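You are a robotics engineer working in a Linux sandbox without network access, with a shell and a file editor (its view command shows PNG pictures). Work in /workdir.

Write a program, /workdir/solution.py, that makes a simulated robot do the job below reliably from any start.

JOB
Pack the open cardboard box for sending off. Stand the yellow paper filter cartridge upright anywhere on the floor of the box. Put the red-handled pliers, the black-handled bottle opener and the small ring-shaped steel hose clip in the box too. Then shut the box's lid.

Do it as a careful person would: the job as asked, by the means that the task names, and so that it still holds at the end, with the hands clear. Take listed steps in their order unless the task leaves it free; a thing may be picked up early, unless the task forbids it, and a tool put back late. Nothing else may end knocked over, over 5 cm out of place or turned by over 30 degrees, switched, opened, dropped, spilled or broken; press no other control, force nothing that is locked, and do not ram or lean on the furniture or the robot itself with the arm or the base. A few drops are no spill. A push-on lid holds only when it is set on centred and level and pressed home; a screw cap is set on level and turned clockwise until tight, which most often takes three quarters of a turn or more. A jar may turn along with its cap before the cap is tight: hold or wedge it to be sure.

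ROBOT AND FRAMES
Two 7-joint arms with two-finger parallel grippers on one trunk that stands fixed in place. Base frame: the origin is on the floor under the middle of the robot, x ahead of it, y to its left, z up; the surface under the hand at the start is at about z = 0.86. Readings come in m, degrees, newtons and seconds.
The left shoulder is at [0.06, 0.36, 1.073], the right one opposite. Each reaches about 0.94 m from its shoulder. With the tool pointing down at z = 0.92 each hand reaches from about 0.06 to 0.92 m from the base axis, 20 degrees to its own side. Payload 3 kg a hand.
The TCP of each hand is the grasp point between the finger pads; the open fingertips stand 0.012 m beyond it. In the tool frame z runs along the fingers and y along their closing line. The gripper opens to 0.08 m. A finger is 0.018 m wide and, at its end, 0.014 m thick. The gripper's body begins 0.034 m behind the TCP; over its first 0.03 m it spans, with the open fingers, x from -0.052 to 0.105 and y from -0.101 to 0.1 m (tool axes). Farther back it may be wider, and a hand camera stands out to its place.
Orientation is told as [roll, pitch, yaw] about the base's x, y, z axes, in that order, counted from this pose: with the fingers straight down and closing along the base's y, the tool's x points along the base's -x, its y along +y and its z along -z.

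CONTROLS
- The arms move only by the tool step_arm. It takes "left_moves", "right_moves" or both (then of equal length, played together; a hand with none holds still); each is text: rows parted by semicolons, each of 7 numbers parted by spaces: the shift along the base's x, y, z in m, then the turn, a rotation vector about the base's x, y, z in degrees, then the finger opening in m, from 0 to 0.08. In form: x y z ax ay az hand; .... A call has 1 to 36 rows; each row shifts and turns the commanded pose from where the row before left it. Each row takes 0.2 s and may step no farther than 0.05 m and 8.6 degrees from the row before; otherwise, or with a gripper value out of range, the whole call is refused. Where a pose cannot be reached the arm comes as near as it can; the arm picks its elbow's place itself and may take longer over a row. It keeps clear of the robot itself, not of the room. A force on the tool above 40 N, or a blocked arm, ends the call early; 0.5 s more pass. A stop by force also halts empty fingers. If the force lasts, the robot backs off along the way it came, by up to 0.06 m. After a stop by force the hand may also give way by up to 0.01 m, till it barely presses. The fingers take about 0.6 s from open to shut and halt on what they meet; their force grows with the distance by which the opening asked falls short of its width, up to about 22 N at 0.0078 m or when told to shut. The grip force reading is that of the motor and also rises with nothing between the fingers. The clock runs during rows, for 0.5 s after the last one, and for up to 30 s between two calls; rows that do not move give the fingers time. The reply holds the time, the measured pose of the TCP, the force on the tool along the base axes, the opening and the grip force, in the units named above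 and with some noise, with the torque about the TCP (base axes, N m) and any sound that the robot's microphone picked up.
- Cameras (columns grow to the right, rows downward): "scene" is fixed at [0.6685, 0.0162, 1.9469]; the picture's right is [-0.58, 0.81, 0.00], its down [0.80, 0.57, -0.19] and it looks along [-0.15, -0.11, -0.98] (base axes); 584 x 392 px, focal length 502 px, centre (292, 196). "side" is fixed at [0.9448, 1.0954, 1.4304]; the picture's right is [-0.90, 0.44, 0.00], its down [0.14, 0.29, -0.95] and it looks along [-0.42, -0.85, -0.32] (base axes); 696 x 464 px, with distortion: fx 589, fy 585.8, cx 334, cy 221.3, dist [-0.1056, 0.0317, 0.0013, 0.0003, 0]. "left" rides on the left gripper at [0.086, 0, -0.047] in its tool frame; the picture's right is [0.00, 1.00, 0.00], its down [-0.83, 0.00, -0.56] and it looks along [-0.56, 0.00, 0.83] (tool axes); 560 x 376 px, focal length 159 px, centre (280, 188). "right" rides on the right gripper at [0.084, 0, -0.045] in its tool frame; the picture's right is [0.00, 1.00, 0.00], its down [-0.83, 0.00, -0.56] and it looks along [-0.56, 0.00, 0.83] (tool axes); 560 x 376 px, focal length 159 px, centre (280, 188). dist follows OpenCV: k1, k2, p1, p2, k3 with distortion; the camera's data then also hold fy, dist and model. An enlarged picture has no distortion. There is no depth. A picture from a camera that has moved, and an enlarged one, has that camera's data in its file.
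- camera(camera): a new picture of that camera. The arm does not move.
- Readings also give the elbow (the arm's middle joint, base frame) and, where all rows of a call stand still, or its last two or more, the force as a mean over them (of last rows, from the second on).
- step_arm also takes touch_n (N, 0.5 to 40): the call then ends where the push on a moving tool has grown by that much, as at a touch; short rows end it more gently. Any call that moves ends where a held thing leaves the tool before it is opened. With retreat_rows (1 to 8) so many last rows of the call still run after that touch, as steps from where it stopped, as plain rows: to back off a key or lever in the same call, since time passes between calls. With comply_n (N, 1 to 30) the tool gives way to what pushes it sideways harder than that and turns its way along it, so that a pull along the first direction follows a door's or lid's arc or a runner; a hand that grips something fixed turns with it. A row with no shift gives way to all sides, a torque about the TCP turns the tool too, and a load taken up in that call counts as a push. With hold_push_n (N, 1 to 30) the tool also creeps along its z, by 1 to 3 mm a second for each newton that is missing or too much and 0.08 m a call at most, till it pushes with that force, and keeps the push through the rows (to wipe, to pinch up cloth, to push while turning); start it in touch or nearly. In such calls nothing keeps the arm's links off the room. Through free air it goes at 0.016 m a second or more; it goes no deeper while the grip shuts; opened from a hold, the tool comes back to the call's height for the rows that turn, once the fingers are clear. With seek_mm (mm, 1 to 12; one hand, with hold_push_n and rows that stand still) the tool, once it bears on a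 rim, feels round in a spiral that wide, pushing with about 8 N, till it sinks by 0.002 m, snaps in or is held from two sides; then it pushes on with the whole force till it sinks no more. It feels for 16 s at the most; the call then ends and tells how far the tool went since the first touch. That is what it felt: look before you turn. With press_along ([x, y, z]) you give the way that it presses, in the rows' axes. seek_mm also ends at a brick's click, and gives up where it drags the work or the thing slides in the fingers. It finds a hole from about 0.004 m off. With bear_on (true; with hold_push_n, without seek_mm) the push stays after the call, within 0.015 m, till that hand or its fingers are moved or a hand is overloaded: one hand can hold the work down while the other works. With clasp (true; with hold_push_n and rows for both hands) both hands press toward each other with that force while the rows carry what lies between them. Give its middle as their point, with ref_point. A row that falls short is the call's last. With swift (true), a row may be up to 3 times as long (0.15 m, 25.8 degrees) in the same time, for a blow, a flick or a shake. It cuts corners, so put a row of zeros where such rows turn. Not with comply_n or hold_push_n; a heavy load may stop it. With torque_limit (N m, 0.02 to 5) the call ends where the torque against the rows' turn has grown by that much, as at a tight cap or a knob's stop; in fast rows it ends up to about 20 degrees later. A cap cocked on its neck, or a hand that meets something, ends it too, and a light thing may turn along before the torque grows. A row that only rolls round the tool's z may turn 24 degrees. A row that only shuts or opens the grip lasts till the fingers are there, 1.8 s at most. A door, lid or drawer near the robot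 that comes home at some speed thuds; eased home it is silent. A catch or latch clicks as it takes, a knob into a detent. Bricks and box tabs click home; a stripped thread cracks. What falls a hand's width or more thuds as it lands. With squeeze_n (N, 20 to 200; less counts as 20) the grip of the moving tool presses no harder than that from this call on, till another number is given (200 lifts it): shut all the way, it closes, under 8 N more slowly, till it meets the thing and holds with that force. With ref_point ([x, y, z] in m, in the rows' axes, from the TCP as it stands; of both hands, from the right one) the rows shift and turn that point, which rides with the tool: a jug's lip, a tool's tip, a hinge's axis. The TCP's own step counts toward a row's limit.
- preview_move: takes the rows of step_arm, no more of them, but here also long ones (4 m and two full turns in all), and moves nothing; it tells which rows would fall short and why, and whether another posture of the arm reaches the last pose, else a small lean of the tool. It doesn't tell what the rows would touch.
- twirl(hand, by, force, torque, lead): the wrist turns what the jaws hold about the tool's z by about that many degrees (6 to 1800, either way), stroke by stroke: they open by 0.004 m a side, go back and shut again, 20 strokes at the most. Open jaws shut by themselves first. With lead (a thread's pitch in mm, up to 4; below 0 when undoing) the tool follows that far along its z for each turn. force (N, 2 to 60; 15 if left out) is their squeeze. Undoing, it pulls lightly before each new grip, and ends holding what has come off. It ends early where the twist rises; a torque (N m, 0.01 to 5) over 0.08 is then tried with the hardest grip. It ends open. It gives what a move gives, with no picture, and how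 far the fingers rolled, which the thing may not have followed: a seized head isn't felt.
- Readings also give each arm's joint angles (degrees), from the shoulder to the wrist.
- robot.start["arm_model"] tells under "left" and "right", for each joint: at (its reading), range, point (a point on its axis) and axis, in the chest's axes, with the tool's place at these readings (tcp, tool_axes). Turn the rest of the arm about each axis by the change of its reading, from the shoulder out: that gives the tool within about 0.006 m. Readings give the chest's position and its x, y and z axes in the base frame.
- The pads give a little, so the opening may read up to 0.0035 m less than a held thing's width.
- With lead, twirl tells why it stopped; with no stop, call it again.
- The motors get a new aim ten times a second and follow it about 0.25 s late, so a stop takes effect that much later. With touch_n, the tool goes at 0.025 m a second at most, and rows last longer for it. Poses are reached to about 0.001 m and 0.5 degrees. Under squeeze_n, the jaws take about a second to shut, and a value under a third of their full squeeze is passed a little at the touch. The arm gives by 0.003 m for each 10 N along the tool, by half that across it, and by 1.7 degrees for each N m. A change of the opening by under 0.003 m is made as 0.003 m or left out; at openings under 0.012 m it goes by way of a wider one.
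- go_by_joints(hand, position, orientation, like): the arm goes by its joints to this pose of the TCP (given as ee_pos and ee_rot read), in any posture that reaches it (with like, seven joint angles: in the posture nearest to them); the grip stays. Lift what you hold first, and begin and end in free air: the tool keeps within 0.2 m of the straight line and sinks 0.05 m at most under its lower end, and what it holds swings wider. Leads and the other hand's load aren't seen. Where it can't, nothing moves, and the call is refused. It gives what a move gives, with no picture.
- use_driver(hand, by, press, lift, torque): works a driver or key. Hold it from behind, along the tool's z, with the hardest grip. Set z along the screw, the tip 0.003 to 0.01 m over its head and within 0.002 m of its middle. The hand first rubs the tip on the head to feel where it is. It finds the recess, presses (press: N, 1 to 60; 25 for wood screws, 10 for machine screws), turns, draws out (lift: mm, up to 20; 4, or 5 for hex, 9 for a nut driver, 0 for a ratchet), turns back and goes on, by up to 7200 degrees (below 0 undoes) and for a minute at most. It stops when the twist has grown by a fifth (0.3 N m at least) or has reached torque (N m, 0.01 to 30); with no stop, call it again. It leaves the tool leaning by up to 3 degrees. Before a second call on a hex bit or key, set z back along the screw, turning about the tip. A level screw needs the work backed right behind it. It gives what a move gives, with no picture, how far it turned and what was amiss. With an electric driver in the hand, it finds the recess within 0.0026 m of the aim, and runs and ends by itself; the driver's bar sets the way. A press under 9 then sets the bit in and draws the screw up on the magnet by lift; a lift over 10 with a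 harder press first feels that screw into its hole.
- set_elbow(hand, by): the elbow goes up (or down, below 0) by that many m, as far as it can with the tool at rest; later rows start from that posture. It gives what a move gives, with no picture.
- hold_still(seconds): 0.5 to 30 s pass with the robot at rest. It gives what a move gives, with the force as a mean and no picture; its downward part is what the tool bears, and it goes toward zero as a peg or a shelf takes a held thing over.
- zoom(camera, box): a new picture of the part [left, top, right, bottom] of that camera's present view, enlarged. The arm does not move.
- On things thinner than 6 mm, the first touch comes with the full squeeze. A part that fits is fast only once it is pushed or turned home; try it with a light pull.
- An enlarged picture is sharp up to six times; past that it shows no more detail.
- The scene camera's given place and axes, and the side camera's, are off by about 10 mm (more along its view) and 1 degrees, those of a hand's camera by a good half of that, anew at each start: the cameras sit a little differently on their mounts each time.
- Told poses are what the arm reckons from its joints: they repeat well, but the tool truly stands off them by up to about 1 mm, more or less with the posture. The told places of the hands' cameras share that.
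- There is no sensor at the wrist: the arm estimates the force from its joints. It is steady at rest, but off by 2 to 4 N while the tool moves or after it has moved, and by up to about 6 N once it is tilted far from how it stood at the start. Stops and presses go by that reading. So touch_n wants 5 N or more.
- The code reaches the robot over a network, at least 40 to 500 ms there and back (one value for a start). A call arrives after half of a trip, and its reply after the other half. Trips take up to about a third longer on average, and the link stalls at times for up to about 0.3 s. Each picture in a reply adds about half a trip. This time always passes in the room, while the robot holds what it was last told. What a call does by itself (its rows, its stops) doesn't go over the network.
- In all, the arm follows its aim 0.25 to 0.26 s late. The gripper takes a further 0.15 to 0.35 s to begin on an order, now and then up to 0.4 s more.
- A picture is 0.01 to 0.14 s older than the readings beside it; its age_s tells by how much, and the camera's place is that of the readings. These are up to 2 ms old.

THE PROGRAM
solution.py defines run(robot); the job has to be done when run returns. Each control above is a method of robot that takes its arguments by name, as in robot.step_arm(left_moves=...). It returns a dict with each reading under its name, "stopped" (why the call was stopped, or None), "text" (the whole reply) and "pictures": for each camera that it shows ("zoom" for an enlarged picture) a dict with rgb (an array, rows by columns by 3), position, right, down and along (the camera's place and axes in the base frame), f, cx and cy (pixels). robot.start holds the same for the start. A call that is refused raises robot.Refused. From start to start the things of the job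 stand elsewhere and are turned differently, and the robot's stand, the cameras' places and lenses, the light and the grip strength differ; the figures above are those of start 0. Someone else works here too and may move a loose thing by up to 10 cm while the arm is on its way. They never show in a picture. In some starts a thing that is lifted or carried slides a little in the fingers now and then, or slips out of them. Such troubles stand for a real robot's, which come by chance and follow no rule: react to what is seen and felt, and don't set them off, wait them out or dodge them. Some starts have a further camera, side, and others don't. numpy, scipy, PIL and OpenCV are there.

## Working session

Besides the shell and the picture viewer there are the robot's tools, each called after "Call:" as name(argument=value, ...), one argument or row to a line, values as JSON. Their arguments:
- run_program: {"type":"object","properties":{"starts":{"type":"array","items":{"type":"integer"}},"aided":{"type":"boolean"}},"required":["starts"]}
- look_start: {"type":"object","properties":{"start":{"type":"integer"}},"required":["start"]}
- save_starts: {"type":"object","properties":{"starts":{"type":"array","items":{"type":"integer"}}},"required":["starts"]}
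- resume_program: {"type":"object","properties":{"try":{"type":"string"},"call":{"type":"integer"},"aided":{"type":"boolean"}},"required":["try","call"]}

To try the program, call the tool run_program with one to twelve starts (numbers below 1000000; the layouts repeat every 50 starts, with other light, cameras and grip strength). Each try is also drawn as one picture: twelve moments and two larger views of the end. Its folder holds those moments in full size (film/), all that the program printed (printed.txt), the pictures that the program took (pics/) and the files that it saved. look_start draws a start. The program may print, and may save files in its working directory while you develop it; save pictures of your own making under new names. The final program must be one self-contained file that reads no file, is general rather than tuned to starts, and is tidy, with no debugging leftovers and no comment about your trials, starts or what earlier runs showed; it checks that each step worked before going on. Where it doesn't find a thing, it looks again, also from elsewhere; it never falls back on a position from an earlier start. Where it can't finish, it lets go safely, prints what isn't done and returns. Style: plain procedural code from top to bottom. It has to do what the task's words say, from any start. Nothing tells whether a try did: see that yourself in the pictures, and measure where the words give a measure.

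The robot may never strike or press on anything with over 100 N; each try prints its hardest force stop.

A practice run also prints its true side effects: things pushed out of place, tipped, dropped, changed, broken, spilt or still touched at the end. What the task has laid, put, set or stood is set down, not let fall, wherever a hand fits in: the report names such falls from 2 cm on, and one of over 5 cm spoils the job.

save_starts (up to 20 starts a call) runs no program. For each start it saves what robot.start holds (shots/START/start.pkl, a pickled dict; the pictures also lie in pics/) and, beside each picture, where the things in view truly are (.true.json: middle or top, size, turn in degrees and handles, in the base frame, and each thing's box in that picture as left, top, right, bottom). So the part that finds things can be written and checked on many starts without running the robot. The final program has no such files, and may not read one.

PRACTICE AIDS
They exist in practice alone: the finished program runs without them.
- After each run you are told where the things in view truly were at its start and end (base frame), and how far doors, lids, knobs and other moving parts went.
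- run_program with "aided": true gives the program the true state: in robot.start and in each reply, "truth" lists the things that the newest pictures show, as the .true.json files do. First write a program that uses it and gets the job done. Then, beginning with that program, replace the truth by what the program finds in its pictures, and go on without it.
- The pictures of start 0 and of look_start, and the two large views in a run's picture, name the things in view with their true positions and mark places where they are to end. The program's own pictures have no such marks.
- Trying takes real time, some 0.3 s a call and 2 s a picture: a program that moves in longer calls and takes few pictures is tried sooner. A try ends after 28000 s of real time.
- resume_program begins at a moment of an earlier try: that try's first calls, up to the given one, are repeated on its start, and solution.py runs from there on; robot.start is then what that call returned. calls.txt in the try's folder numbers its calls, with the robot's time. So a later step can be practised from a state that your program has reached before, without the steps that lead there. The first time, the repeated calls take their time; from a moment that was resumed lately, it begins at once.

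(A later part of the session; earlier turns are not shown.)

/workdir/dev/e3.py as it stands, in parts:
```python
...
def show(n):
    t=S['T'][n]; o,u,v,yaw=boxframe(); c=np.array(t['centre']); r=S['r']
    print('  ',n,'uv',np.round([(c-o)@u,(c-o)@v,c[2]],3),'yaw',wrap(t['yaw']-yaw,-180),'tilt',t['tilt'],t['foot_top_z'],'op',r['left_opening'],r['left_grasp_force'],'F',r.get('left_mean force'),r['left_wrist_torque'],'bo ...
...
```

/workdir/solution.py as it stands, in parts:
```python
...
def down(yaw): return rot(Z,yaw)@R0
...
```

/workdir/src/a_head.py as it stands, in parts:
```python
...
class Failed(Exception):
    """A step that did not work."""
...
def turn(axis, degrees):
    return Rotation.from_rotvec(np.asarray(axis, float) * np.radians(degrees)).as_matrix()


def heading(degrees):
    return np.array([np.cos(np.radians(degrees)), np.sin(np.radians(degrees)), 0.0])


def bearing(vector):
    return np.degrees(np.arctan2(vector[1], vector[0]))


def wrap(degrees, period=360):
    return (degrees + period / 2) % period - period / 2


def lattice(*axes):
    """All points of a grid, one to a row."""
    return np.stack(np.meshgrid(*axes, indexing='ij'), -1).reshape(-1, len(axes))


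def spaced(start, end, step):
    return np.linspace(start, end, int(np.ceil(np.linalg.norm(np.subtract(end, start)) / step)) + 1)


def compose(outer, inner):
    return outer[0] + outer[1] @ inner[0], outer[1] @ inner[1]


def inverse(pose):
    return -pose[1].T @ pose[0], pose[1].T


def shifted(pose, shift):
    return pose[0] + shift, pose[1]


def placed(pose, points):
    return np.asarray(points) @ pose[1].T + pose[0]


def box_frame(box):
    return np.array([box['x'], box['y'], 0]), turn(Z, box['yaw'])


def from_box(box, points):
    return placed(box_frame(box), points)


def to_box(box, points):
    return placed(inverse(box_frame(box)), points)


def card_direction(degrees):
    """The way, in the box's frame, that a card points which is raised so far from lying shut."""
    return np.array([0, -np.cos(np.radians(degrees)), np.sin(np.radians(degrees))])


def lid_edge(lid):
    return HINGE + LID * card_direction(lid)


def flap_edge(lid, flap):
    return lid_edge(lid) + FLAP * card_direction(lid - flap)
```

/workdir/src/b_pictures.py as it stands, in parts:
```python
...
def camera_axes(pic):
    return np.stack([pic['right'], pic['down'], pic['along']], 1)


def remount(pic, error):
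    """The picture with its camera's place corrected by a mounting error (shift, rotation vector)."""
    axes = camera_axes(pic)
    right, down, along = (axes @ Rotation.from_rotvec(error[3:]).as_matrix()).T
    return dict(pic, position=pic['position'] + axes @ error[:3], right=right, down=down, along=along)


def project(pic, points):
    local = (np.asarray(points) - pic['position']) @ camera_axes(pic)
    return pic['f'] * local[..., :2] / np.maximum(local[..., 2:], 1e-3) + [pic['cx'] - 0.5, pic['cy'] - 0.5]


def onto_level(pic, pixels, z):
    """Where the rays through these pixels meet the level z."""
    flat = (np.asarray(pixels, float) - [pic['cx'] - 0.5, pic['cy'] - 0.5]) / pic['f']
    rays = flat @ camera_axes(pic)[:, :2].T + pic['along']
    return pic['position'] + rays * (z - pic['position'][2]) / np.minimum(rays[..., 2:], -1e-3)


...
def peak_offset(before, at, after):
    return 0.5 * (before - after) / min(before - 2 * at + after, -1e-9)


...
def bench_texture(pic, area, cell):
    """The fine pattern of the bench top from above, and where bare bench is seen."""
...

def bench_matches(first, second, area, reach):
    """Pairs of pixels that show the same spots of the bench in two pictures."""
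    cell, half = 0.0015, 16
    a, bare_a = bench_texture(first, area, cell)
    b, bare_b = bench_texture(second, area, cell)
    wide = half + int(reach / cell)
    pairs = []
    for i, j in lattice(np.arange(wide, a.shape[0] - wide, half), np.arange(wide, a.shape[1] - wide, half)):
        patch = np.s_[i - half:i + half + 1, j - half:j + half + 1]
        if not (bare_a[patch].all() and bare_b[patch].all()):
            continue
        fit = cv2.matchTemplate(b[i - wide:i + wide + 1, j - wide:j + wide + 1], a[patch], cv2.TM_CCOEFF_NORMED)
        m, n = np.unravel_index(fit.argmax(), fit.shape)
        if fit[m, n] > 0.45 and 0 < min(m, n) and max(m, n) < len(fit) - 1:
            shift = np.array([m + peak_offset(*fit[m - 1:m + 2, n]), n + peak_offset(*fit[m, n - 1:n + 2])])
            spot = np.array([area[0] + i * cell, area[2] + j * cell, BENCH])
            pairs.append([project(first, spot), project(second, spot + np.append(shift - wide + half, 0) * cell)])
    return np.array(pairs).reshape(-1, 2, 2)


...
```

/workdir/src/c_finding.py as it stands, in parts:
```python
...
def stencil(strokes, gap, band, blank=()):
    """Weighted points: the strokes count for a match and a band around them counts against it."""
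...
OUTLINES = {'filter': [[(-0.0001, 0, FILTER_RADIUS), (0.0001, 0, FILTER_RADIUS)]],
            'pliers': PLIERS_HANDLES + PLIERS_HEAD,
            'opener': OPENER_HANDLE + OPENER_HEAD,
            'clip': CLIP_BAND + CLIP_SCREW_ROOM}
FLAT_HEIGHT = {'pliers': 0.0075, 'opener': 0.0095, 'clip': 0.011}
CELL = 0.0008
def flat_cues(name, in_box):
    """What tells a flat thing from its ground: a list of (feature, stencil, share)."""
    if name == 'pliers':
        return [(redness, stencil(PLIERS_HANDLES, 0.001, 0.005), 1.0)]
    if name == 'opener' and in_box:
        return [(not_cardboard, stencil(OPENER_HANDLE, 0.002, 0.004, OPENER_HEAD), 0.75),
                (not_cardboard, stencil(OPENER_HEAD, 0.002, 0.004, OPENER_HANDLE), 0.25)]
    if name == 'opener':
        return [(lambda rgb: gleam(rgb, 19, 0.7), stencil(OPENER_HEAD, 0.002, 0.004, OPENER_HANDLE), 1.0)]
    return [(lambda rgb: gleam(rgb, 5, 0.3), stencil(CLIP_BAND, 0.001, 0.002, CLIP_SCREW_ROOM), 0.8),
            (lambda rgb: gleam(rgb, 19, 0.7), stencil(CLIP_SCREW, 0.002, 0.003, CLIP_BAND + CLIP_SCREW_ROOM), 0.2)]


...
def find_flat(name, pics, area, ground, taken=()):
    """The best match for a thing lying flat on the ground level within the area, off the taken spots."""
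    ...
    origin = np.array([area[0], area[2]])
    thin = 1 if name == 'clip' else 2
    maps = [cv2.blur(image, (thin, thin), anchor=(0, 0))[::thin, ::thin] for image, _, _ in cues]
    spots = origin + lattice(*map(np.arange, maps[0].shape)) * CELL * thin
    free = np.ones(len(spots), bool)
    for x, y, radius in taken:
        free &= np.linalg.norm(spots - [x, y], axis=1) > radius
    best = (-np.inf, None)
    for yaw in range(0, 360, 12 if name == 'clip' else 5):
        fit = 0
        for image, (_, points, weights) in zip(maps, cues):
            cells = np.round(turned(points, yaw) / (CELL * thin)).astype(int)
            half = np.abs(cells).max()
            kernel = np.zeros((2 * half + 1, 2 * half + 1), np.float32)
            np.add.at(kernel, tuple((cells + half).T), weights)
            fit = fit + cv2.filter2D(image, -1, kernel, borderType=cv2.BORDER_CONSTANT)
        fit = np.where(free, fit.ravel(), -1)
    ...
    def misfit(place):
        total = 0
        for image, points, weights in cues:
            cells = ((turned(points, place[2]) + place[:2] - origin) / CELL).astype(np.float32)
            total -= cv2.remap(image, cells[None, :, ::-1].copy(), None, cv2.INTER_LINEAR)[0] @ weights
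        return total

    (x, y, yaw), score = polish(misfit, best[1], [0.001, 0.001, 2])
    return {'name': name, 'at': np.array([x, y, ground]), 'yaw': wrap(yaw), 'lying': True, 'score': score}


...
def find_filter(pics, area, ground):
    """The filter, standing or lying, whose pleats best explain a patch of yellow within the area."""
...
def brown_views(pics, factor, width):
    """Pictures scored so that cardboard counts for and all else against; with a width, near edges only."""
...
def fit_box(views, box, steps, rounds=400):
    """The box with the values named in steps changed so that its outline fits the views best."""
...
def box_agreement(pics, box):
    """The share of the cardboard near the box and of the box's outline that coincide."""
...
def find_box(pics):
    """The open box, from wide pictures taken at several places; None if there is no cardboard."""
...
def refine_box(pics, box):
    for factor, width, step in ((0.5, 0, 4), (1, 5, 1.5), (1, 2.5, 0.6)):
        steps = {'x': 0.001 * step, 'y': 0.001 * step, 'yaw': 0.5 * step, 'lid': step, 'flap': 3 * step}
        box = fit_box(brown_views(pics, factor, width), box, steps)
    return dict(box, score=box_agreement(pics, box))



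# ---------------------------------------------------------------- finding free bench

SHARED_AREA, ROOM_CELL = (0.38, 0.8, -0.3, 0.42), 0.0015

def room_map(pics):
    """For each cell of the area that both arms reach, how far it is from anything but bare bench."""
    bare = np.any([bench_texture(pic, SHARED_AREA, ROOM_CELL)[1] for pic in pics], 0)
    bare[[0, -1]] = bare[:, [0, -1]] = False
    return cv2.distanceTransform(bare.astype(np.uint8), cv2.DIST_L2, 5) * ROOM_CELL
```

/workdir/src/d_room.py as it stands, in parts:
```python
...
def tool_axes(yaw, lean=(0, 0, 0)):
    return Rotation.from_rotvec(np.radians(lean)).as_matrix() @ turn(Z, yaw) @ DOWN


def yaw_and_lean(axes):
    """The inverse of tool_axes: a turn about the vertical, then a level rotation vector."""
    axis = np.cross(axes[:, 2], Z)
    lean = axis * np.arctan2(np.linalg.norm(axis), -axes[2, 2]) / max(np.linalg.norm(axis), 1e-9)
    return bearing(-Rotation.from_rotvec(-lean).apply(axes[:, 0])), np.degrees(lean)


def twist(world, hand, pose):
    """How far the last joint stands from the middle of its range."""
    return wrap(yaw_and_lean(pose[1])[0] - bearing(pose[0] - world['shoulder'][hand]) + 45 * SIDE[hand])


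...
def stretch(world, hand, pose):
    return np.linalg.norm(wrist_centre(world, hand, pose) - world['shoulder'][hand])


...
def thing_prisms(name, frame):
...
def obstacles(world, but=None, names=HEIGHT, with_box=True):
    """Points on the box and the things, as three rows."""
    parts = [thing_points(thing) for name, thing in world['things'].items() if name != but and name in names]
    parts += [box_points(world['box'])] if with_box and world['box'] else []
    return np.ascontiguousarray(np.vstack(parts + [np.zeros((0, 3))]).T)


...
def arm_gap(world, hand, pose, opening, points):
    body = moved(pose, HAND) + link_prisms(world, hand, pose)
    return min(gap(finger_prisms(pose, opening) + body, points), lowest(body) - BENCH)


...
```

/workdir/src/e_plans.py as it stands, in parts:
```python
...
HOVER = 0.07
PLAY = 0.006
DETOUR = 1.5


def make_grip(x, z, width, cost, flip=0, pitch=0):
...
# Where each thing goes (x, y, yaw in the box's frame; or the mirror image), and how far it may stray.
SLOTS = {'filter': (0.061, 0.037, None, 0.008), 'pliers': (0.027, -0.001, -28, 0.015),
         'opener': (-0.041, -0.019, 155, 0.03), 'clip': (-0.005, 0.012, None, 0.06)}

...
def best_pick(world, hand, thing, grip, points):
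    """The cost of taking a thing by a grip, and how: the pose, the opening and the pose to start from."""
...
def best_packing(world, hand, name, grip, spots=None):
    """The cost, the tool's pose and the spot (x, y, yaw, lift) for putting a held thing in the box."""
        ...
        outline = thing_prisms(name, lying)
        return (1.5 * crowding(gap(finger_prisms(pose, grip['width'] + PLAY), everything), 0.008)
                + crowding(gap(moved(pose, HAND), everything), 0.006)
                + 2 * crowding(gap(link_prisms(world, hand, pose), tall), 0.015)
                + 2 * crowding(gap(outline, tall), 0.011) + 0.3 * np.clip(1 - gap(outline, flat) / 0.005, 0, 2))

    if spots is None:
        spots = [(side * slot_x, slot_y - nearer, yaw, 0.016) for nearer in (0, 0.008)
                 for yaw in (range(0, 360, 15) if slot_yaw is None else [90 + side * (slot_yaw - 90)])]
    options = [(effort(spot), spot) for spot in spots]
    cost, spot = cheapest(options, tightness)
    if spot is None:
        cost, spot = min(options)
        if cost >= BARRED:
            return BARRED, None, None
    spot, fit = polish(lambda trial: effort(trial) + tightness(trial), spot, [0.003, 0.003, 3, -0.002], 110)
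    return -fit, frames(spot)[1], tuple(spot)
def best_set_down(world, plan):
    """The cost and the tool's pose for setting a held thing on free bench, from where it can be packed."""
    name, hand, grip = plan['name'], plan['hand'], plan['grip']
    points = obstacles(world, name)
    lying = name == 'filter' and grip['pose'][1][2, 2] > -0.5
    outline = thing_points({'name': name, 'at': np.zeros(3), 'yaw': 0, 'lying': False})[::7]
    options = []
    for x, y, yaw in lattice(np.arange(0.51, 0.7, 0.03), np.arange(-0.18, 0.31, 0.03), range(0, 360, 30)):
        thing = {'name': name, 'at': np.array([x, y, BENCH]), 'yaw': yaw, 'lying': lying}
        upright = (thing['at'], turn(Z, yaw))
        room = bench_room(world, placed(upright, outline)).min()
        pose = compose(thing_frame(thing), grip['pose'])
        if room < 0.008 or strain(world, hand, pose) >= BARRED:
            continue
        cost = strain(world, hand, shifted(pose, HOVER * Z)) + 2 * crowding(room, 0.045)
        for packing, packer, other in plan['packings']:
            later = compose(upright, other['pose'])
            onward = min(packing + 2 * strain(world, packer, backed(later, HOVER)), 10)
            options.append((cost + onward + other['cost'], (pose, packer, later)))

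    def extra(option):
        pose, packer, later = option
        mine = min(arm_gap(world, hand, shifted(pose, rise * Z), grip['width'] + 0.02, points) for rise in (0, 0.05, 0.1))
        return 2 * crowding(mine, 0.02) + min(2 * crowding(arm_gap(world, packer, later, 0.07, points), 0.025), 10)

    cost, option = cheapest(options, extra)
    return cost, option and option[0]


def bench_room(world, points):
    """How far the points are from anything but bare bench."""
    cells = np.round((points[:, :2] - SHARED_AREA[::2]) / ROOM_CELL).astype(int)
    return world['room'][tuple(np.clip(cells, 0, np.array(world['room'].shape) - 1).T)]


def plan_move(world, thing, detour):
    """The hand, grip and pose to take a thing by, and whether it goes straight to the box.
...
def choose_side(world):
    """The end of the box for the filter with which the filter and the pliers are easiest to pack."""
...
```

```bash
cd /workdir && python3 - <<'EOF'
e=open('src/e_plans.py').read()
e=e.replace('''            later = compose(upright, other['pose'])
''','''            facing = bearing(thing['at'] - world['shoulder'][packer]) if name in ROUND else yaw
            later = compose((thing['at'], turn(Z, facing)), other['pose'])
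''')
e=e.replace('''        upright = (thing['at'], turn(Z, yaw))
        room = bench_room(world, placed(upright, outline)).min()
''','''        room = bench_room(world, placed((thing['at'], turn(Z, yaw)), outline)).min()
''')
e=e.replace("DETOUR = 1.5\n","DETOUR = 1.5\nROUND = ('filter', 'clip')\n")
e=e.replace("range(0, 360, 15) if slot_yaw is None else","range(0, 360, 15) if name in ROUND else")
e=e.replace("(0.061, 0.037, None, 0.008)","(0.061, 0.037, 0, 0.008)").replace("(-0.005, 0.012, None, 0.06)","(-0.005, 0.012, 0, 0.06)")
open('src/e_plans.py','w').write(e)

b=open('src/b_pictures.py').read()
i=b.index('def bench_matches')
b=b[:i]+'''def joined_texture(pics, area, cell):
    pattern, bare = 0, False
    for pic in pics:
        part, seen = bench_texture(pic, area, cell)
        pattern, bare = np.where(seen | ~bare, part, pattern), bare | seen
    return pattern.astype(np.float32), bare


def bench_matches(first, second, area, reach):
    """Pairs of pixels that show the same spots of the bench in two views.

    A view is a list of pictures from one place; the pixels are those of its first picture.
    """
    cell, half = 0.0015, 16
    a, bare_a = joined_texture(first, area, cell)
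    b, bare_b = joined_texture(second, area, cell)
    wide = half + int(reach / cell)
    pairs = []
    for i, j in lattice(np.arange(wide, a.shape[0] - wide, half), np.arange(wide, a.shape[1] - wide, half)):
        patch = np.s_[i - half:i + half + 1, j - half:j + half + 1]
        if not (bare_a[patch].all() and bare_b[patch].all()):
            continue
        fit = cv2.matchTemplate(b[i - wide:i + wide + 1, j - wide:j + wide + 1], a[patch], cv2.TM_CCOEFF_NORMED)
        m, n = np.unravel_index(fit.argmax(), fit.shape)
        if fit[m, n] > 0.45 and 0 < min(m, n) and max(m, n) < len(fit) - 1:
            shift = np.array([m + peak_offset(*fit[m - 1:m + 2, n]), n + peak_offset(*fit[m, n - 1:n + 2])])
            spot = np.array([area[0] + i * cell, area[2] + j * cell, BENCH])
            pairs.append([project(first[0], spot), project(second[0], spot + np.append(shift - wide + half, 0) * cell)])
    return np.array(pairs).reshape(-1, 2, 2)


def mounting_error(views, area):
    """The camera's mounting error that makes the bench agree between views, and the count that agree."""
    error = np.zeros(6)
    for reach, scales in ((0.027, (0.01, 0.004, 0.002)), (0.006, (0.0006,))):
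        links = [(a[0], b[0], bench_matches(*([remount(pic, error) for pic in view] for view in (a, b)), area, reach))
                 for a, b in itertools.combinations(views, 2)]

        def gaps(trial):
            return np.concatenate([onto_level(remount(a, trial), pairs[:, 0], BENCH)
                                   - onto_level(remount(b, trial), pairs[:, 1], BENCH) for a, b, pairs in links])[:, :2]

        for scale in scales:
            error = least_squares(lambda trial: np.append(gaps(trial), trial * np.repeat([0.03, 0.02], 3)), error,
                                  loss='cauchy', f_scale=scale, x_scale=0.01).x
    return error, int((np.linalg.norm(gaps(error), axis=1) < 0.0012).sum())
'''
b=b.replace("    pattern, bare = 0, False\n","    pattern, bare = 0, np.False_\n")
open('src/b_pictures.py','w').write(b)

c=open('src/c_finding.py').read()
c=c.replace("bare = np.any([bench_texture(pic, SHARED_AREA, ROOM_CELL)[1] for pic in pics], 0)","bare = joined_texture(pics, SHARED_AREA, ROOM_CELL)[1]")
c=c.replace("FLAT_HEIGHT = {'pliers'","FILTER_TOP = [[(*0.0155 * heading(a)[:2], 0.0055) for a in range(0, 181, 15)]]\nFLAT_HEIGHT = {'filter': FILTER_HEIGHT, 'pliers'")
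c=c.replace('''    if name == 'pliers':
        return [(redness''','''    if name == 'filter':
        return [(not_cardboard, stencil(FILTER_TOP, 0.002, 0.004, OUTLINES['filter']), 1.0)]
    if name == 'pliers':
        return [(redness''')
c=c.replace("for yaw in range(0, 360, 12 if name == 'clip' else 5):","for yaw in range(0, 360, {'filter': 360, 'clip': 12}.get(name, 5)):")
c=c.replace("'yaw': wrap(yaw), 'lying': True, 'score': score}","'yaw': wrap(yaw), 'lying': name != 'filter', 'score': score}")
open('src/c_finding.py','w').write(c)
EOF
cat > src/f_moves.py <<'EOF'

# ---------------------------------------------------------------- moving and looking

OPEN, SHUT = 0.08, 0.0
TOUCH = 7
LOWEST_CARRY = 0.98


def tool_pose(world, hand):
    readings = world['readings']
    axes = Rotation.from_euler('xyz', readings[f'{hand}_ee_rot'], degrees=True).as_matrix() @ DOWN
    return np.array(readings[f'{hand}_ee_pos']), axes


def opening_of(world, hand):
    return world['readings'][f'{hand}_opening']


def set_opening(world, hand, opening):
    world['readings'] = world['robot'].step_arm(**{f'{hand}_moves': f'0 0 0 0 0 0 {min(opening, OPEN):.4f}'})


def follow(world, hand, way, opening, step=0.04, **options):
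    """Move through the poses in steps no longer than this; tells why the arm stopped early, if it did."""
    rows = []
    for start, end in itertools.pairwise([tool_pose(world, hand)] + way):
        change = np.append(end[0] - start[0], np.degrees(Rotation.from_matrix(end[1] @ start[1].T).as_rotvec()))
        count = int(np.ceil(max(np.linalg.norm(change[:3]) / step, np.linalg.norm(change[3:]) / 8, 1)))
        rows += [' '.join(f'{value:.5f}' for value in (*change / count, min(opening, OPEN)))] * count
    for first in range(0, len(rows), 36):
        moves = {f'{hand}_moves': ';'.join(rows[first:first + 36])}
        if f'{hand} hand would fall short' in world['robot'].preview_move(**moves):
            world['unreached'].append((hand, way[-1]))
            raise Failed(f'the {hand} arm cannot reach a pose')
        world['readings'] = world['robot'].step_arm(**moves, **options)
        if world['readings']['stopped']:
            return world['readings']['stopped']
    return None


def within_reach(world, hand, pose):
    """The pose, drawn toward the shoulder as far as is needed to reach it."""
    inward = 0.004 * heading(bearing(world['shoulder'][hand] - pose[0]))
    while stretch(world, hand, pose) > MOST_STRETCH:
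        pose = shifted(pose, inward)
    return pose


def route(world, hand, start, goal, level):
    """Poses that lead up to the level, across and down, with the last joint staying within its range."""
    first, last = (np.hstack([pose[0], twist(world, hand, pose), yaw_and_lean(pose[1])[1]]) for pose in (start, goal))
    high_first, high_last = first.copy(), last.copy()
    high_first[2], high_last[2] = max(first[2], level), max(last[2], level)
    way = []
    for a, b in itertools.pairwise([first, high_first, high_last, last]):
        count = int(np.ceil(max(np.linalg.norm((b - a)[:3]) / 0.03, np.linalg.norm((b - a)[3:]) / 6)))
        for values in np.linspace(a, b, count + 1)[1:]:
            yaw = values[3] + bearing(values[:3] - world['shoulder'][hand]) - 45 * SIDE[hand]
            way.append(within_reach(world, hand, (values[:3], tool_axes(yaw, values[4:]))))
    return way


def travel(world, hand, goal, opening):
    """Go to a pose by the lowest way that is clear, with the other arm out of the way."""
    other = 'right' if hand == 'left' else 'left'
    if not world['parked'][other]:
        park(world, other)
    world['parked'][hand] = False
    held = world['held']
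    points = obstacles(world, held and held['name'])

    def room(pose):
        load = thing_prisms(held['name'], compose(pose, inverse(held['grip']['pose']))) if held else []
        return min(arm_gap(world, hand, pose, max(opening, opening_of(world, hand)), points), gap(load, points))

    start = tool_pose(world, hand)
    wanted = min(0.025, room(start), room(goal)) - 0.003
    levels = list(np.arange(LOWEST_CARRY + 0.04 * bool(held and held['name'] not in ROUND), 1.25, 0.04))
    if np.linalg.norm(goal[0] - start[0]) < 0.03:
        levels.insert(0, 0)
    best = (-np.inf, None)
    for level in levels:
        way = route(world, hand, start, goal, level)
        best = max(best, (min(map(room, way), default=AMPLE), way), key=lambda pair: pair[0])
        if best[0] >= wanted:
            break
    if best[0] < min(wanted, 0.003):
        world['unreached'].append((hand, goal))
        raise Failed(f'the {hand} arm has no clear way')
    stopped = follow(world, hand, best[1], opening)
    if stopped:
        raise Failed(f'the {hand} arm stopped on its way: {stopped}')


def park(world, hand):
    """Take a hand up and out to its own side."""
    world['parked'] = dict.fromkeys(SIDE, True)
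    travel(world, hand, (np.array([0.4, 0.56 * SIDE[hand], 1.25]), tool_axes(0)), OPEN)
    world['parked'][hand] = True


def look(world, hand, points=None):
    """A picture from a hand's camera; with points, enlarged to hold just these."""
    if points is None:
        pic = world['robot'].camera(camera=hand)['pictures'][hand]
    else:
        lens = world['lens'][hand]
        position, axes = compose(tool_pose(world, hand), lens['mount'])
        pixels = project(dict(lens, position=position, right=axes[:, 0], down=axes[:, 1], along=axes[:, 2]), points)
        size = np.array(lens['rgb'].shape[1::-1])
        low = np.clip(pixels.min(0) - 4, 0, size - 60)
        high = np.clip(pixels.max(0) + 4, low + 60, size)
        pic = world['robot'].zoom(camera=hand, box=[int(value) for value in (*low, *high)])['pictures']['zoom']
    return remount(pic, world['mounting'][hand])


def corners(area, z=BENCH + 0.01):
    return lattice(area[:2], area[2:], [z])


def around(point, reach):
    return point[0] - reach, point[0] + reach, point[1] - reach, point[1] + reach


def go_and_face(world, hand, target, turned_by, slant, distance):
    """Put the upright hand where its camera sees the target from so far and so much off the vertical."""
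    yaw = bearing(target - world['shoulder'][hand]) + turned_by
    eye = target + distance * (np.cos(np.radians(slant)) * Z - np.sin(np.radians(slant)) * heading(yaw))
    pose = shifted((eye, tool_axes(yaw)), -tool_axes(yaw) @ world['lens'][hand]['mount'][0])
    travel(world, hand, within_reach(world, hand, pose), OPEN)
EOF
cat > src/g_job.py <<'EOF'

# ---------------------------------------------------------------- the survey

# Places (x, y, z, yaw) from which the left hand looks over the bench; the right hand's are their mirror images.
STATIONS = [(0.55, 0.38, 1.27, 0), (0.55, 0.0, 1.26, 0), (0.6, 0.14, 1.21, -90)]
MORE_STATIONS = [(0.56, 0.3, 1.2, 75), (0.45, 0.1, 1.2, -40), (0.68, 0.2, 1.17, -150), (0.42, 0.3, 1.2, -70)]
LIKELY = {'filter': 0.55, 'pliers': 0.55, 'opener': 0.5, 'clip': 0.55}
SURE = 0.75


def new_world(robot):
    start = robot.start
    world = {'robot': robot, 'readings': start, 'box': None, 'things': {}, 'held': None, 'side': 1, 'room': None,
             'unreached': [], 'mistaken': {name: [] for name in HEIGHT}, 'parked': dict.fromkeys(SIDE, False),
             'shoulder': {}, 'lens': {}, 'mounting': {}}
    for hand in SIDE:
        pic = start['pictures'][hand]
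        world['shoulder'][hand] = np.add(start['chest position'], start['arm_model'][hand]['point'][0])
        world['lens'][hand] = dict(pic, mount=compose(inverse(tool_pose(world, hand)), (pic['position'], camera_axes(pic))))
        world['mounting'][hand] = np.zeros(6)
    return world


def look_from(world, hand, station):
    """A wide picture from a station, then four enlarged ones, and the area of the bench that these show."""
    x, y, z, yaw = station
    pose = np.array([x, y * SIDE[hand], z]), tool_axes(yaw * SIDE[hand])
    travel(world, hand, within_reach(world, hand, pose), OPEN)
    under = tool_pose(world, hand)[0] * [1, 1, 0], turn(Z, yaw * SIDE[hand])
    tiles = [placed(under, corners(around(middle, 0.12))) for middle in lattice([-0.09, 0.15], [-0.115, 0.115])]
    low, high = np.min(tiles, (0, 1)), np.max(tiles, (0, 1))
    return [look(world, hand)] + [look(world, hand, tile) for tile in tiles], (low[0], high[0], low[1], high[1])


def calibrated_views(world, hand):
    """Look from the stations until the hand's camera is calibrated; gives the corrected views."""
    views = [look_from(world, hand, station) for station in STATIONS[:-1]]
    for station in STATIONS[-1:] + MORE_STATIONS:
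        views.append(look_from(world, hand, station))
        error, count = mounting_error([pics for pics, _ in views], (0.33, 0.95, *sorted([-0.3 * SIDE[hand], 0.6 * SIDE[hand]])))
        if count >= 60:
            break
    world['mounting'][hand] = error
    return [([remount(pic, error) for pic in pics], area) for pics, area in views]


def on_bench(world, name, pics, area):
    """The best match for a thing on the bench."""
    if name == 'filter':
        return find_filter(pics, area, BENCH)
    return find_flat(name, pics, area, BENCH, world['mistaken'][name])


def survey(world):
    views = {hand: calibrated_views(world, hand) for hand in SIDE}
    for station in MORE_STATIONS:
        world['box'] = find_box([pics[0] for pics, _ in views['right'] + views['left'][1:]])
        if world['box'] and world['box']['score'] > 0.85:
            break
        views['right'].append(look_from(world, 'right', station))
    else:
        raise Failed('the box was not found')
    for name in HEIGHT:
        for pics, area in views['left'] + views['right']:
            thing = on_bench(world, name, pics[1:], area)
            if thing['score'] > world['things'].get(name, {'score': LIKELY[name]})['score']:
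                world['things'][name] = thing
            if thing['score'] > SURE:
                break
    measure_box(world)


def box_hand(world):
    return min(SIDE, key=lambda hand: np.linalg.norm(world['shoulder'][hand] - box_frame(world['box'])[0]))


def box_corners(box, margin):
    top = np.array([lid_edge(box['lid']), flap_edge(box['lid'], box['flap'])])
    points = np.vstack([lattice([0], [BOX_FRONT, BOX_BACK], [BENCH, RIM]), top])
    return from_box(box, (points[:, None] + lattice([-BOX_X - margin, BOX_X + margin], [-margin, margin], [0])).reshape(-1, 3))


def measure_box(world):
    """Measure the box's place and the angles of its lid and flap from two sides."""
    hand, pics = box_hand(world), []
    sides = (-50, 50) if twist(world, hand, tool_pose(world, hand)) + 45 * -SIDE[hand] < 0 else (50, -50)
    for turned_by in sides:
        go_and_face(world, hand, from_box(world['box'], [0, 0.03, 0.95]), turned_by, 22, 0.37)
        pics.append(look(world, hand, box_corners(world['box'], 0.02)))
    world['box'] = refine_box(pics, world['box'])
    if world['box']['score'] < 0.9:
        raise Failed('the box does not look as expected')


def look_into_box(world):
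    """A picture of the box's floor from above; the box's place is measured in it anew."""
    hand, box = box_hand(world), world['box']
    go_and_face(world, hand, from_box(box, [0, 0, FLOOR]), 0, 7, 0.35)
    pic = look(world, hand, from_box(box, lattice([-0.14, 0.14], [-0.095, 0.095], [RIM])))
    world['box'] = relocate_box([pic], box)
    return pic


def in_box(world, name, pic):
    """The best match for a thing in the box."""
    thing = find_flat(name, [pic], around(box_frame(world['box'])[0], 0.14), FLOOR)
    inside = (np.abs(to_box(world['box'], thing['at'])[:2]) < [INNER_X, INNER_Y]).all()
    return dict(thing, score=thing['score'] * inside)


def search(world, name, near):
    """Look for a thing whose place is not known: near a point first, then in the box, then all over the bench."""
    def found(thing):
        if thing['score'] > LIKELY[name]:
            world['things'][name] = thing
        return name in world['things']

    if near is not None:
        hand = min(SIDE, key=lambda hand: np.linalg.norm(world['shoulder'][hand] - near))
        area = around(near, 0.16)
        go_and_face(world, hand, np.append(near[:2], BENCH), 0, 20, 0.35)
        if found(on_bench(world, name, [look(world, hand, corners(area))], area)):
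            return
    if found(in_box(world, name, look_into_box(world))):
        return
    for hand, station in [*itertools.product(SIDE, STATIONS), *itertools.product(SIDE, MORE_STATIONS)]:
        pics, area = look_from(world, hand, station)
        if found(on_bench(world, name, pics[1:], area)):
            return
    raise Failed(f'the {name} was not found')


def map_room(world, hand):
    """See where the bench is free for setting a thing down."""
    pics = []
    for station in (STATIONS[1], (0.55, 0.22 * SIDE[hand] * (hand == 'left'), 1.26, 0)):
        pics += look_from(world, hand, station)[0]
    world['room'] = room_map(pics)


# ---------------------------------------------------------------- packing

def has_moved(before, now):
    spin = abs(wrap(now['yaw'] - before['yaw'], 180 if now['name'] == 'filter' else 360))
    return (np.linalg.norm(now['at'] - before['at']) > 0.012 or now['lying'] != before['lying']
            or (now['lying'] and now['name'] != 'clip' and spin > 15))


def approach(world, name, detour):
    """Come to hover over a thing, planning anew until a close look finds it where it was thought to be."""
    for _ in range(4):
        before = world['things'][name]
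        plan = plan_move(world, before, detour)
        hand = plan['hand']
        if not plan['direct']:
            map_room(world, 'left')
        travel(world, hand, plan['hover'], plan['opening'])
        area = around(before['at'], 0.2)
        pic = look(world, hand, corners(around(before['at'], 0.1 if name in ROUND else 0.13)))
        now = in_box(world, name, pic) if before['at'][2] > BENCH else on_bench(world, name, [pic], area)
        if now['score'] < LIKELY[name]:
            del world['things'][name]
            search(world, name, before['at'])
            if has_moved(before, world['things'][name]):
                continue
            if world['things'][name]['score'] < SURE - 0.1:
                world['mistaken'][name].append((*world['things'].pop(name)['at'][:2], 0.02))
                raise Failed(f'what seemed to be the {name} is something else')
            now = world['things'][name]
        world['things'][name] = now
        pick = None if has_moved(before, now) else best_pick(world, hand, now, plan['grip'], obstacles(world, name))[1]
        if pick:
            travel(world, hand, pick['hover'], pick['opening'])
            return dict(plan, **pick)
    raise Failed(f'the {name} does not stay in its place')


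def take(world, plan):
    """Go down from the hover, grip the thing, check its width and lift it."""
    hand, name = plan['hand'], plan['name']
    touched = follow(world, hand, [plan['pose']], plan['opening'], 0.01, touch_n=TOUCH)
    if not touched:
        set_opening(world, hand, SHUT)
    if touched or abs(opening_of(world, hand) - plan['grip']['width']) > 0.007:
        set_opening(world, hand, plan['opening'])
        follow(world, hand, [plan['hover']], plan['opening'], 0.02)
        raise Failed(f'the grip on the {name} failed')
    plan['grip'] = dict(plan['grip'], width=opening_of(world, hand))
    world['held'] = plan
    del world['things'][name]
    follow(world, hand, [shifted(plan['pose'], 0.006 * Z), plan['hover']], SHUT, 0.015)
    check_held(world)


def check_held(world):
    plan = world['held']
    stopped = world['readings']['stopped'] or ''
    if 'left the tool' in stopped or opening_of(world, plan['hand']) < plan['grip']['width'] / 2:
        world['held'], world['lost at'] = None, tool_pose(world, plan['hand'])[0]
        raise Failed(f"the {plan['name']} slipped out of the fingers")


def lower_and_release(world, pose, ground):
    """Lower the held thing to the pose or till it touches, let go and rise."""
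    plan = world['held']
    hand, name = plan['hand'], plan['name']
    above = tool_pose(world, hand)
    follow(world, hand, [shifted(pose, 0.06 * Z), shifted(pose, -0.0007 * Z)], SHUT, 0.01, touch_n=TOUCH)
    check_held(world)
    if tool_pose(world, hand)[0][2] > pose[0][2] + 0.012:
        follow(world, hand, [above], SHUT, 0.015)
        raise Failed(f'the {name} met something on its way down')
    frame = compose(pose, inverse(plan['grip']['pose']))
    opening = opening_of(world, hand) + PLAY
    set_opening(world, hand, opening)
    lying = name == 'filter' and frame[1][2, 2] < 0.5
    at = frame[0] + lying * FILTER_HEIGHT / 2 * frame[1][:, 2]
    world['things'][name] = {'name': name, 'at': np.append(at[:2], ground), 'yaw': bearing(frame[1][:, 2 * lying]),
                             'lying': lying or name != 'filter', 'score': 1.0}
    world['held'] = None
    follow(world, hand, [shifted(tool_pose(world, hand), 0.03 * Z), above], opening, 0.015)


def set_down(world):
    """Set the held thing down on free bench."""
    plan = world['held']
    pose = best_set_down(world, plan)[1] if world['room'] is not None else None
    pose = pose or plan['pose']
    travel(world, plan['hand'], shifted(pose, HOVER * Z), SHUT)
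    lower_and_release(world, pose, BENCH)


def put_in_box(world):
    plan = world['held']
    hand, name = plan['hand'], plan['name']
    cost, pose, spot = best_packing(world, hand, name, plan['grip'])
    if cost >= BARRED:
        raise Failed(f'there is no room for the {name} in the box')
    travel(world, hand, shifted(pose, 0.1 * Z), SHUT)
    look(world, hand)
    lower_and_release(world, pose, FLOOR)
    thing = in_box(world, name, look_into_box(world))
    if thing['score'] > LIKELY[name]:
        world['things'][name] = thing


def is_packed(world, name):
    thing = world['things'].get(name)
    if not thing or thing['at'][2] < FLOOR:
        return False
    slot = [world['side'] * SLOTS[name][0], SLOTS[name][1]]
    return name != 'filter' or (not thing['lying'] and np.linalg.norm(to_box(world['box'], thing['at'])[:2] - slot) < 0.018)


def pack(world, name):
    detour = DETOUR
    for _ in range(9):
        try:
            if world['held']:
                set_down(world)
            if name not in world['things']:
                search(world, name, world.pop('lost at', None))
            if is_packed(world, name):
                return
            plan = approach(world, name, detour)
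            take(world, plan)
            if plan['direct']:
                put_in_box(world)
            else:
                set_down(world)
                detour *= 2
        except Failed as trouble:
            print(trouble)
            if world['held']:
                try:
                    check_held(world)
                except Failed as loss:
                    print(loss)
    raise Failed(f'the {name} is not in the box')


# ---------------------------------------------------------------- shutting the lid

def pushing_poses(world, hand, points):
    """Poses of the upright hand, its fingers side by side along the hinge, at points in the box's frame."""
    ways = [[(from_box(world['box'], point), tool_axes(world['box']['yaw'] + facing)) for point in points]
            for facing in (90, -90)]
    return min(ways, key=lambda way: max(abs(twist(world, hand, pose)) for pose in way))


def behind_edge(lid):
    """Where the TCP is when the side of the fingers meets the lid's free edge."""
    return lid_edge(lid) + CARD / 2 * card_direction(lid + 90) + [0, 0.0095, 0.006]


def on_lid(lid):
    """Where the TCP is when the fingertips meet the lid's outside."""
    return HINGE + (LID - 0.014) * card_direction(lid) + CARD / 2 * card_direction(lid + 90) + [0, 0.009, 0.012]


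def push_along(world, points, leave, **options):
    """Come down with shut fingers to the first point, push along the rest, and leave by this shift."""
    hand = box_hand(world)
    way = pushing_poses(world, hand, points)
    travel(world, hand, within_reach(world, hand, shifted(way[0], 0.06 * Z)), SHUT)
    follow(world, hand, way[:1], SHUT, 0.015)
    stopped = follow(world, hand, way[1:], SHUT, 0.006, **options)
    reached = tool_pose(world, hand)
    away = shifted(reached, box_frame(world['box'])[1] @ leave)
    follow(world, hand, [away, within_reach(world, hand, shifted(away, 0.06 * Z))], SHUT, 0.015)
    return stopped, to_box(world['box'], reached[0])


def raise_lid(world):
    """Push the lid from behind till it stands nearly upright."""
    lid = world['box']['lid']
    push_along(world, [behind_edge(lid) + 0.015 * Y] + [behind_edge(a) for a in spaced(lid, 100, 3)], 0.01 * Y, touch_n=15)
    world['box']['lid'] = 100.0
    measure_box(world)


def fold_flap(world):
    """Press the flap's edge down along its arc to its stop."""
    box = world['box']
    tips = [lid_edge(box['lid']) + (FLAP - 0.003) * card_direction(box['lid'] - a) + 0.0135 * Z
            for a in spaced(min(box['flap'], 90), FLAP_TUCKED + 12, 5)]
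    push_along(world, [tips[0] + 0.012 * Z] + tips, 0.01 * Z, touch_n=TOUCH)
    box['flap'] = FLAP_TUCKED
    measure_box(world)


def lower_lid(world):
    """Push the lid over and down till it lies on the box."""
    lid = world['box']['lid']
    points = [behind_edge(lid) + 0.015 * Y] + [behind_edge(a) for a in spaced(lid, 85, 3)] if lid > 85 else [on_lid(lid + 6)]
    push_along(world, points + [on_lid(a) for a in spaced(min(lid, 80), -1, 3)], 0.01 * Z, touch_n=15)
    world['box']['lid'] = 0.0
    measure_box(world)


def shut_lid(world):
    measure_box(world)
    for _ in range(8):
        box = world['box']
        if box['lid'] < 3:
            return
        if box['lid'] > 107:
            raise_lid(world)
        elif box['flap'] < 88 and box['lid'] > 60:
            fold_flap(world)
        else:
            lower_lid(world)
    raise Failed('the lid is not shut')


# ---------------------------------------------------------------- the job

def run(robot):
    world = new_world(robot)
    try:
        survey(world)
        world['side'] = choose_side(world)
        for name in HEIGHT:
            pack(world, name)
        shut_lid(world)
        print('The box is packed and shut.')
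    except (Failed, robot.Refused) as trouble:
        print(f'Not done: {trouble}.')
    for hand in SIDE:
        if not world['parked'][hand]:
            park(world, hand)
EOF
python3 - <<'EOF'
c=open('/workdir/src/c_finding.py').read()
c=c.replace('''

# ---------------------------------------------------------------- finding free bench''','''

def relocate_box(pics, box):
    """The box with its place measured anew and its lid as it was."""
    for factor, width, step in ((0.5, 0, 4), (1, 5, 1.5), (1, 2.5, 0.6)):
        box = fit_box(brown_views(pics, factor, width), box, {'x': 0.001 * step, 'y': 0.001 * step, 'yaw': 0.5 * step})
    return dict(box, score=box_agreement(pics, box))


# ---------------------------------------------------------------- finding free bench''')
open('/workdir/src/c_finding.py','w').write(c)
EOF
cat > dev/z_log.py <<'EOF'


# ================= development overlay: logging only
import pickle as _pk, time as _tm, traceback as _tb, builtins as _bi
_L = {'T': {}, 'calls': 0, 'rec': [], 'track': [], 'world': None, 'time': 0, 'last': None}
_NM = {'new filter element': 'filter', 'pliers': 'pliers', 'bottle opener': 'opener', 'hose clip': 'clip'}
_F = open('log.txt', 'w')
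def _log(*a):
    _bi.print('[%d %.0fs]' % (_L['calls'], _L['time']), *a, file=_F, flush=True)
def print(*a):
    _bi.print(*a); _log('PRINT', *a)
def _take(r):
    if 'time_s' in r: _L['time'] = r['time_s']; _L['last'] = r
    for t in r.get('truth', []) or []:
        _L['T'][_NM.get(t['name'], t['name']) + (' floor' if 'top' in t else '')] = t
class _Proxy:
    def __init__(s, robot): s.__dict__['r'] = robot
    def __getattr__(s, k):
        a = getattr(s.r, k)
        if k in ('start', 'Refused'): return a
        def call(**kw):
            r = a(**kw); _L['calls'] += 1; _take(r)
            if k == 'preview_move' and 'taken' not in r: _log('PREVIEW', r['text'][:300])
            if k == 'step_arm':
                if r['stopped']: _log('STOPPED', r['stopped'][:150])
                for l in r['text'].split('\n'):
                    if 'heard' in l: _log(l)
                _L['track'].append((_L['calls'], {q: v for q, v in r.items() if q not in ('pictures', 'text')}))
                _inhand()
            return r
        return call
def _true(n):
    t = _L['T'].get(n)
    if not t: return None
    c = np.array(t['centre']) + turn(Z, t['yaw']) @ {'pliers': [0, .007, 0], 'clip': [.0005, .0055, 0]}.get(n, [0, 0, 0])
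    return c, t['yaw'] - (90 if n == 'clip' else 0), t
def _inhand():
    w = _L['world']
    if not w or not w['held'] or not _true(w['held']['name']): return
    p = w['held']; c, yaw, t = _true(p['name']); pose = tool_pose(dict(readings=_L['last']), p['hand'])
    fr = compose(pose, inverse(p['grip']['pose'])); q = placed(inverse(fr), c) - [0, 0, HEIGHT[p['name']] / 2]
    _log('  held', p['name'], 'off', np.round(q * 1e3).astype(int), 'yaw %.0f' % (wrap(yaw - bearing(fr[1][:, 0])) * (p['name'] not in ROUND)), 'tilt', t['tilt'], 'op', _L['last'][p['hand'] + '_opening'], 'z %.3f' % pose[0][2])
def _err(f):
    if 'at' not in f: return 'none'
    s = '%s %.2f%s' % (f['name'], f['score'], ' L' * (f['name'] == 'filter' and f['lying']))
    t = _true(f['name'])
    if t: s += ' err %s %.0f tilt %s' % (np.round((f['at'] - t[0])[:2] * 1e3, 1), wrap(f['yaw'] - t[1]) * (f['name'] != 'filter'), t[2]['tilt'])
    return s
def _tbox():
    T = _L['T']; f = T.get('cardboard box floor')
    if not f or 'cardboard box lid' not in T: return None
    return dict(x=f['top'][0], y=f['top'][1], yaw=f['yaw'], lid=T['cardboard box lid']['now'], flap=T.get('cardboard box tuck flap', {}).get('now', -1), front=T.get('cardboard box front flap', {}).get('now'))
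def _berr(b):
    t = _tbox()
    if not b: return 'none'
    s = 'box %.3f lid %.1f flap %.0f' % (b['score'], b['lid'], b['flap'])
    if t: s += ' err %s %.1f true lid %s flap %s front %s at %s %s %s' % (np.round(to_box(t, [b['x'], b['y'], 0])[:2] * 1e3, 1), wrap(b['yaw'] - t['yaw']), t['lid'], t['flap'], t['front'], t['x'], t['y'], t['yaw'])
    return s
def _wrap(name, show, keep=False):
    f = globals()[name]
    def g(*a, **k):
        r = f(*a, **k); s = show(r, *a)
        if s is not None: _log(name, s)
        if keep:
            _L['rec'].append(dict(fn=name, call=_L['calls'], args=[_slim(x) for x in a if not (isinstance(x, dict) and 'robot' in x)], out=_slim(r), truth=dict(_L['T']), box=dict(_L['world']['box'] or {}), things=dict(_L['world']['things']), held=_L['world']['held'] and {k: v for k, v in _L['world']['held'].items() if k != 'packings'}, readings={q: v for q, v in _L['last'].items() if q not in ('pictures', 'text', 'arm_model')}))
        return r
    globals()[name] = g
def _slim(x):
    if isinstance(x, dict) and 'rgb' in x: return {k: v for k, v in x.items() if k != 'rgb'}
    if isinstance(x, (list, tuple)): return [_slim(y) for y in x]
    return x
_look = look
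def look(world, hand, points=None):
    p = _look(world, hand, points); p['call'] = _L['calls']; p['hand'] = hand; return p
_wrap('look', lambda r, *a: None, True)
_wrap('mounting_error', lambda r, *a: '%s n %d' % (np.round(r[0] * 1e3, 1), r[1]))
_wrap('on_bench', lambda r, *a: _err(r), True)
_wrap('in_box', lambda r, *a: _err(r), True)
_wrap('find_box', lambda r, *a: _berr(r), True)
_wrap('refine_box', lambda r, *a: _berr(r), True)
_wrap('relocate_box', lambda r, *a: _berr(r), True)
_wrap('plan_move', lambda r, *a: '%s %s direct %s cost %.1f lean %.0f open %.3f' % (r['name'], r['hand'], r['direct'], r['cost'], np.linalg.norm(yaw_and_lean(r['pose'][1])[1]), r['opening']))
def _state(*a):
    t = _tbox()
    if not t: return ''
    return ' '.join('%s%s/%.0f/t%s' % (n[0], np.round(to_box(t, _true(n)[0]) * 1e3 - [0, 0, 862]).astype(int), wrap(_true(n)[1] - t['yaw']), _true(n)[2]['tilt']) for n in HEIGHT if _true(n) and np.abs(to_box(t, _true(n)[0])[:2]).max() < .13) + ' lid %s flap %s front %s' % (t['lid'], t['flap'], t['front'])
_wrap('lower_and_release', _state)
_wrap('push_along', lambda r, *a: '%s %s %s' % (r[0] and r[0][:60], np.round(r[1], 4), _state()))
_new = new_world
def new_world(robot):
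    _L['world'] = _new(robot); return _L['world']
_run = run
def run(robot):
    np.set_printoptions(suppress=True, linewidth=200); _take(robot.start); t0 = _tm.time()
    try: _run(_Proxy(robot))
    except Exception:
        _log(_tb.format_exc()); raise
    finally:
        _log('END', _state(), 'real %.0f' % (_tm.time() - t0))
        _pk.dump(dict(rec=_L['rec'], track=_L['track'], mounting=_L['world']['mounting']), open('rec.pkl', 'wb'))
EOF
cat > dev/build.sh <<'EOF'
#!/bin/bash
# dev/build.sh [final]
cd /workdir; cat src/[a-z]_*.py > /tmp/sol.py; [ "$1" = final ] || cat dev/z_log.py >> /tmp/sol.py
python3 -m py_compile /tmp/sol.py && cp /tmp/sol.py solution.py && wc -l solution.py
EOF
chmod +x dev/build.sh; dev/build.sh; python3 -m pyflakes solution.py 2>&1 | head
```

```text
1481 solution.py
python3.13: No module named pyflakes
```

Call:
run_program(
  starts=[1,2],
  aided=true,
)

```text
start 1: the program ran to its end; ended at 170 s after 155 calls; force stops 0; side effects: pliers was dropped, not set down; pliers was let fall 6 cm into its place; picture: runs/010_start1/film.png
truly, at the start (base frame, m): new filter element middle [0.481, -0.079, 0.885], turned 60.0 degrees; cardboard box top [0.545, -0.38, 0.862], turned -125.0 degrees; pliers middle [0.577, 0.318, 0.868], turned 127.0 degrees; bottle opener middle [0.642, 0.027, 0.872], turned -63.0 degrees; hose clip middle [0.6, -0.094, 0.866], turned -42.0 degrees; cardboard box lid middle [0.64, -0.446, 0.977], turned to 130.1 degrees (shut 0.0, open 170.0); cardboard box tuck flap middle [0.673, -0.467, 1.048], turned to 59.0 degrees (shut 0.0, open 100.0); cardboard box front flap middle [0.485, -0.338, 0.89], turned to 0.0 degrees (shut 0.0, open 88.0); cardboard box middle [0.545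, -0.38, 0.891], turned -125.0 degrees
truly, at the end (base frame, m): new filter element middle [0.542, -0.449, 0.887], turned -50.0 degrees; cardboard box top [0.545, -0.38, 0.862], turned -125.0 degrees; pliers middle [0.473, -0.004, 0.868], turned -147.0 degrees; bottle opener middle [0.642, 0.027, 0.872], turned -63.0 degrees; hose clip middle [0.6, -0.094, 0.866], turned -42.0 degrees; cardboard box lid middle [0.641, -0.446, 0.977], turned to 130.1 degrees (shut 0.0, open 170.0); cardboard box tuck flap middle [0.673, -0.467, 1.048], turned to 59.0 degrees (shut 0.0, open 100.0); cardboard box front flap middle [0.485, -0.338, 0.89], turned to -0.0 degrees (shut 0.0, open 88.0); cardboard box middle [0.545, -0.38, 0.891], turned -125.0 degrees
truly, parts that move: cardboard box lid turns from 0 (shut) to 170 (open) degrees: 130.1 at the start, 130.1 to 130.1 on the way, 130.1 at the end; cardboard box tuck flap turns from 0 (shut) to 100 (open) degrees: 59 at the start, 59 to 59 on the way, 59 at the end; cardboard box front flap turns from 0 (shut) to 88 (open) degrees: 0 at the start, 0 to 0 on the way, -0 at the end; breaker bar head turns from 0 (shut) to 90 (open) degrees: -0 at the start, -0 to -0 on the way, -0 at the end; ratchet drive square turns from 0 (shut) to 360 (open) degrees: -0 at the start, -0 to -0 on the way, -0 at the end; ratchet reversing dial turns from -25 (shut) to 25 (open) degrees: 25 at the start, 25 to 25 on the way, 25 at the end
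the pliers met something on its way down
the pliers met something on its way down
the pliers met something on its way down
the pliers met something on its way down
the pliers met something on its way down
the pliers met something on its way down
the pliers met something on its way down
the pliers met something on its way down
the pliers met something on its way down
Not done: the pliers is not in the box.

start 2: the program ran to its end; ended at 329 s after 186 calls; force stops 0; side effects: none; picture: runs/010_start2/film.png
truly, at the start (base frame, m): new filter element middle [0.479, 0.069, 0.885], turned 36.0 degrees; cardboard box top [0.576, -0.176, 0.862], turned 94.0 degrees; pliers middle [0.496, 0.298, 0.868], turned -138.0 degrees; bottle opener middle [0.66, 0.134, 0.872], turned 137.0 degrees; hose clip middle [0.668, 0.023, 0.866], turned 94.0 degrees; cardboard box lid middle [0.46, -0.185, 0.977], turned to 130.1 degrees (shut 0.0, open 170.0); cardboard box tuck flap middle [0.422, -0.19, 1.048], turned to 59.0 degrees (shut 0.0, open 100.0); cardboard box middle [0.576, -0.176, 0.891], turned 94.0 degrees; cardboard box front flap middle [0.649, -0.17, 0.89], turned to 0.0 degrees (shut 0.0, open 88.0)
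truly, at the end (base frame, m): new filter element middle [0.543, -0.233, 0.887], turned -31.0 degrees; cardboard box top [0.573, -0.171, 0.862], turned 95.0 degrees; pliers middle [0.575, -0.201, 0.87], turned -58.0 degrees; bottle opener middle [0.587, -0.127, 0.874], turned 124.0 degrees; hose clip middle [0.554, -0.167, 0.882], turned -28.0 degrees; cardboard box lid middle [0.489, -0.178, 0.992], turned to 100.4 degrees (shut 0.0, open 170.0); cardboard box tuck flap middle [0.491, -0.179, 1.073], turned to 59.0 degrees (shut 0.0, open 100.0)
truly, parts that move: cardboard box lid turns from 0 (shut) to 170 (open) degrees: 130.1 at the start, 100.4 to 130.3 on the way, 100.4 at the end; cardboard box tuck flap turns from 0 (shut) to 100 (open) degrees: 59 at the start, 59 to 59 on the way, 59 at the end; cardboard box front flap turns from 0 (shut) to 88 (open) degrees: 0 at the start, 0 to 0 on the way, 0 at the end; breaker bar head turns from 0 (shut) to 90 (open) degrees: -0 at the start, -0 to -0 on the way, -0 at the end; ratchet drive square turns from 0 (shut) to 360 (open) degrees: -0 at the start, -0 to -0 on the way, -0 at the end; bit ratchet drive socket turns from 0 (shut) to 360 (open) degrees: 0 at the start, 0 to 0 on the way, 0 at the end; ratchet reversing dial turns from -25 (shut) to 25 (open) degrees: 25 at the start, 25 to 25 on the way, 25 at the end
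Not done: the box does not look as expected.
```

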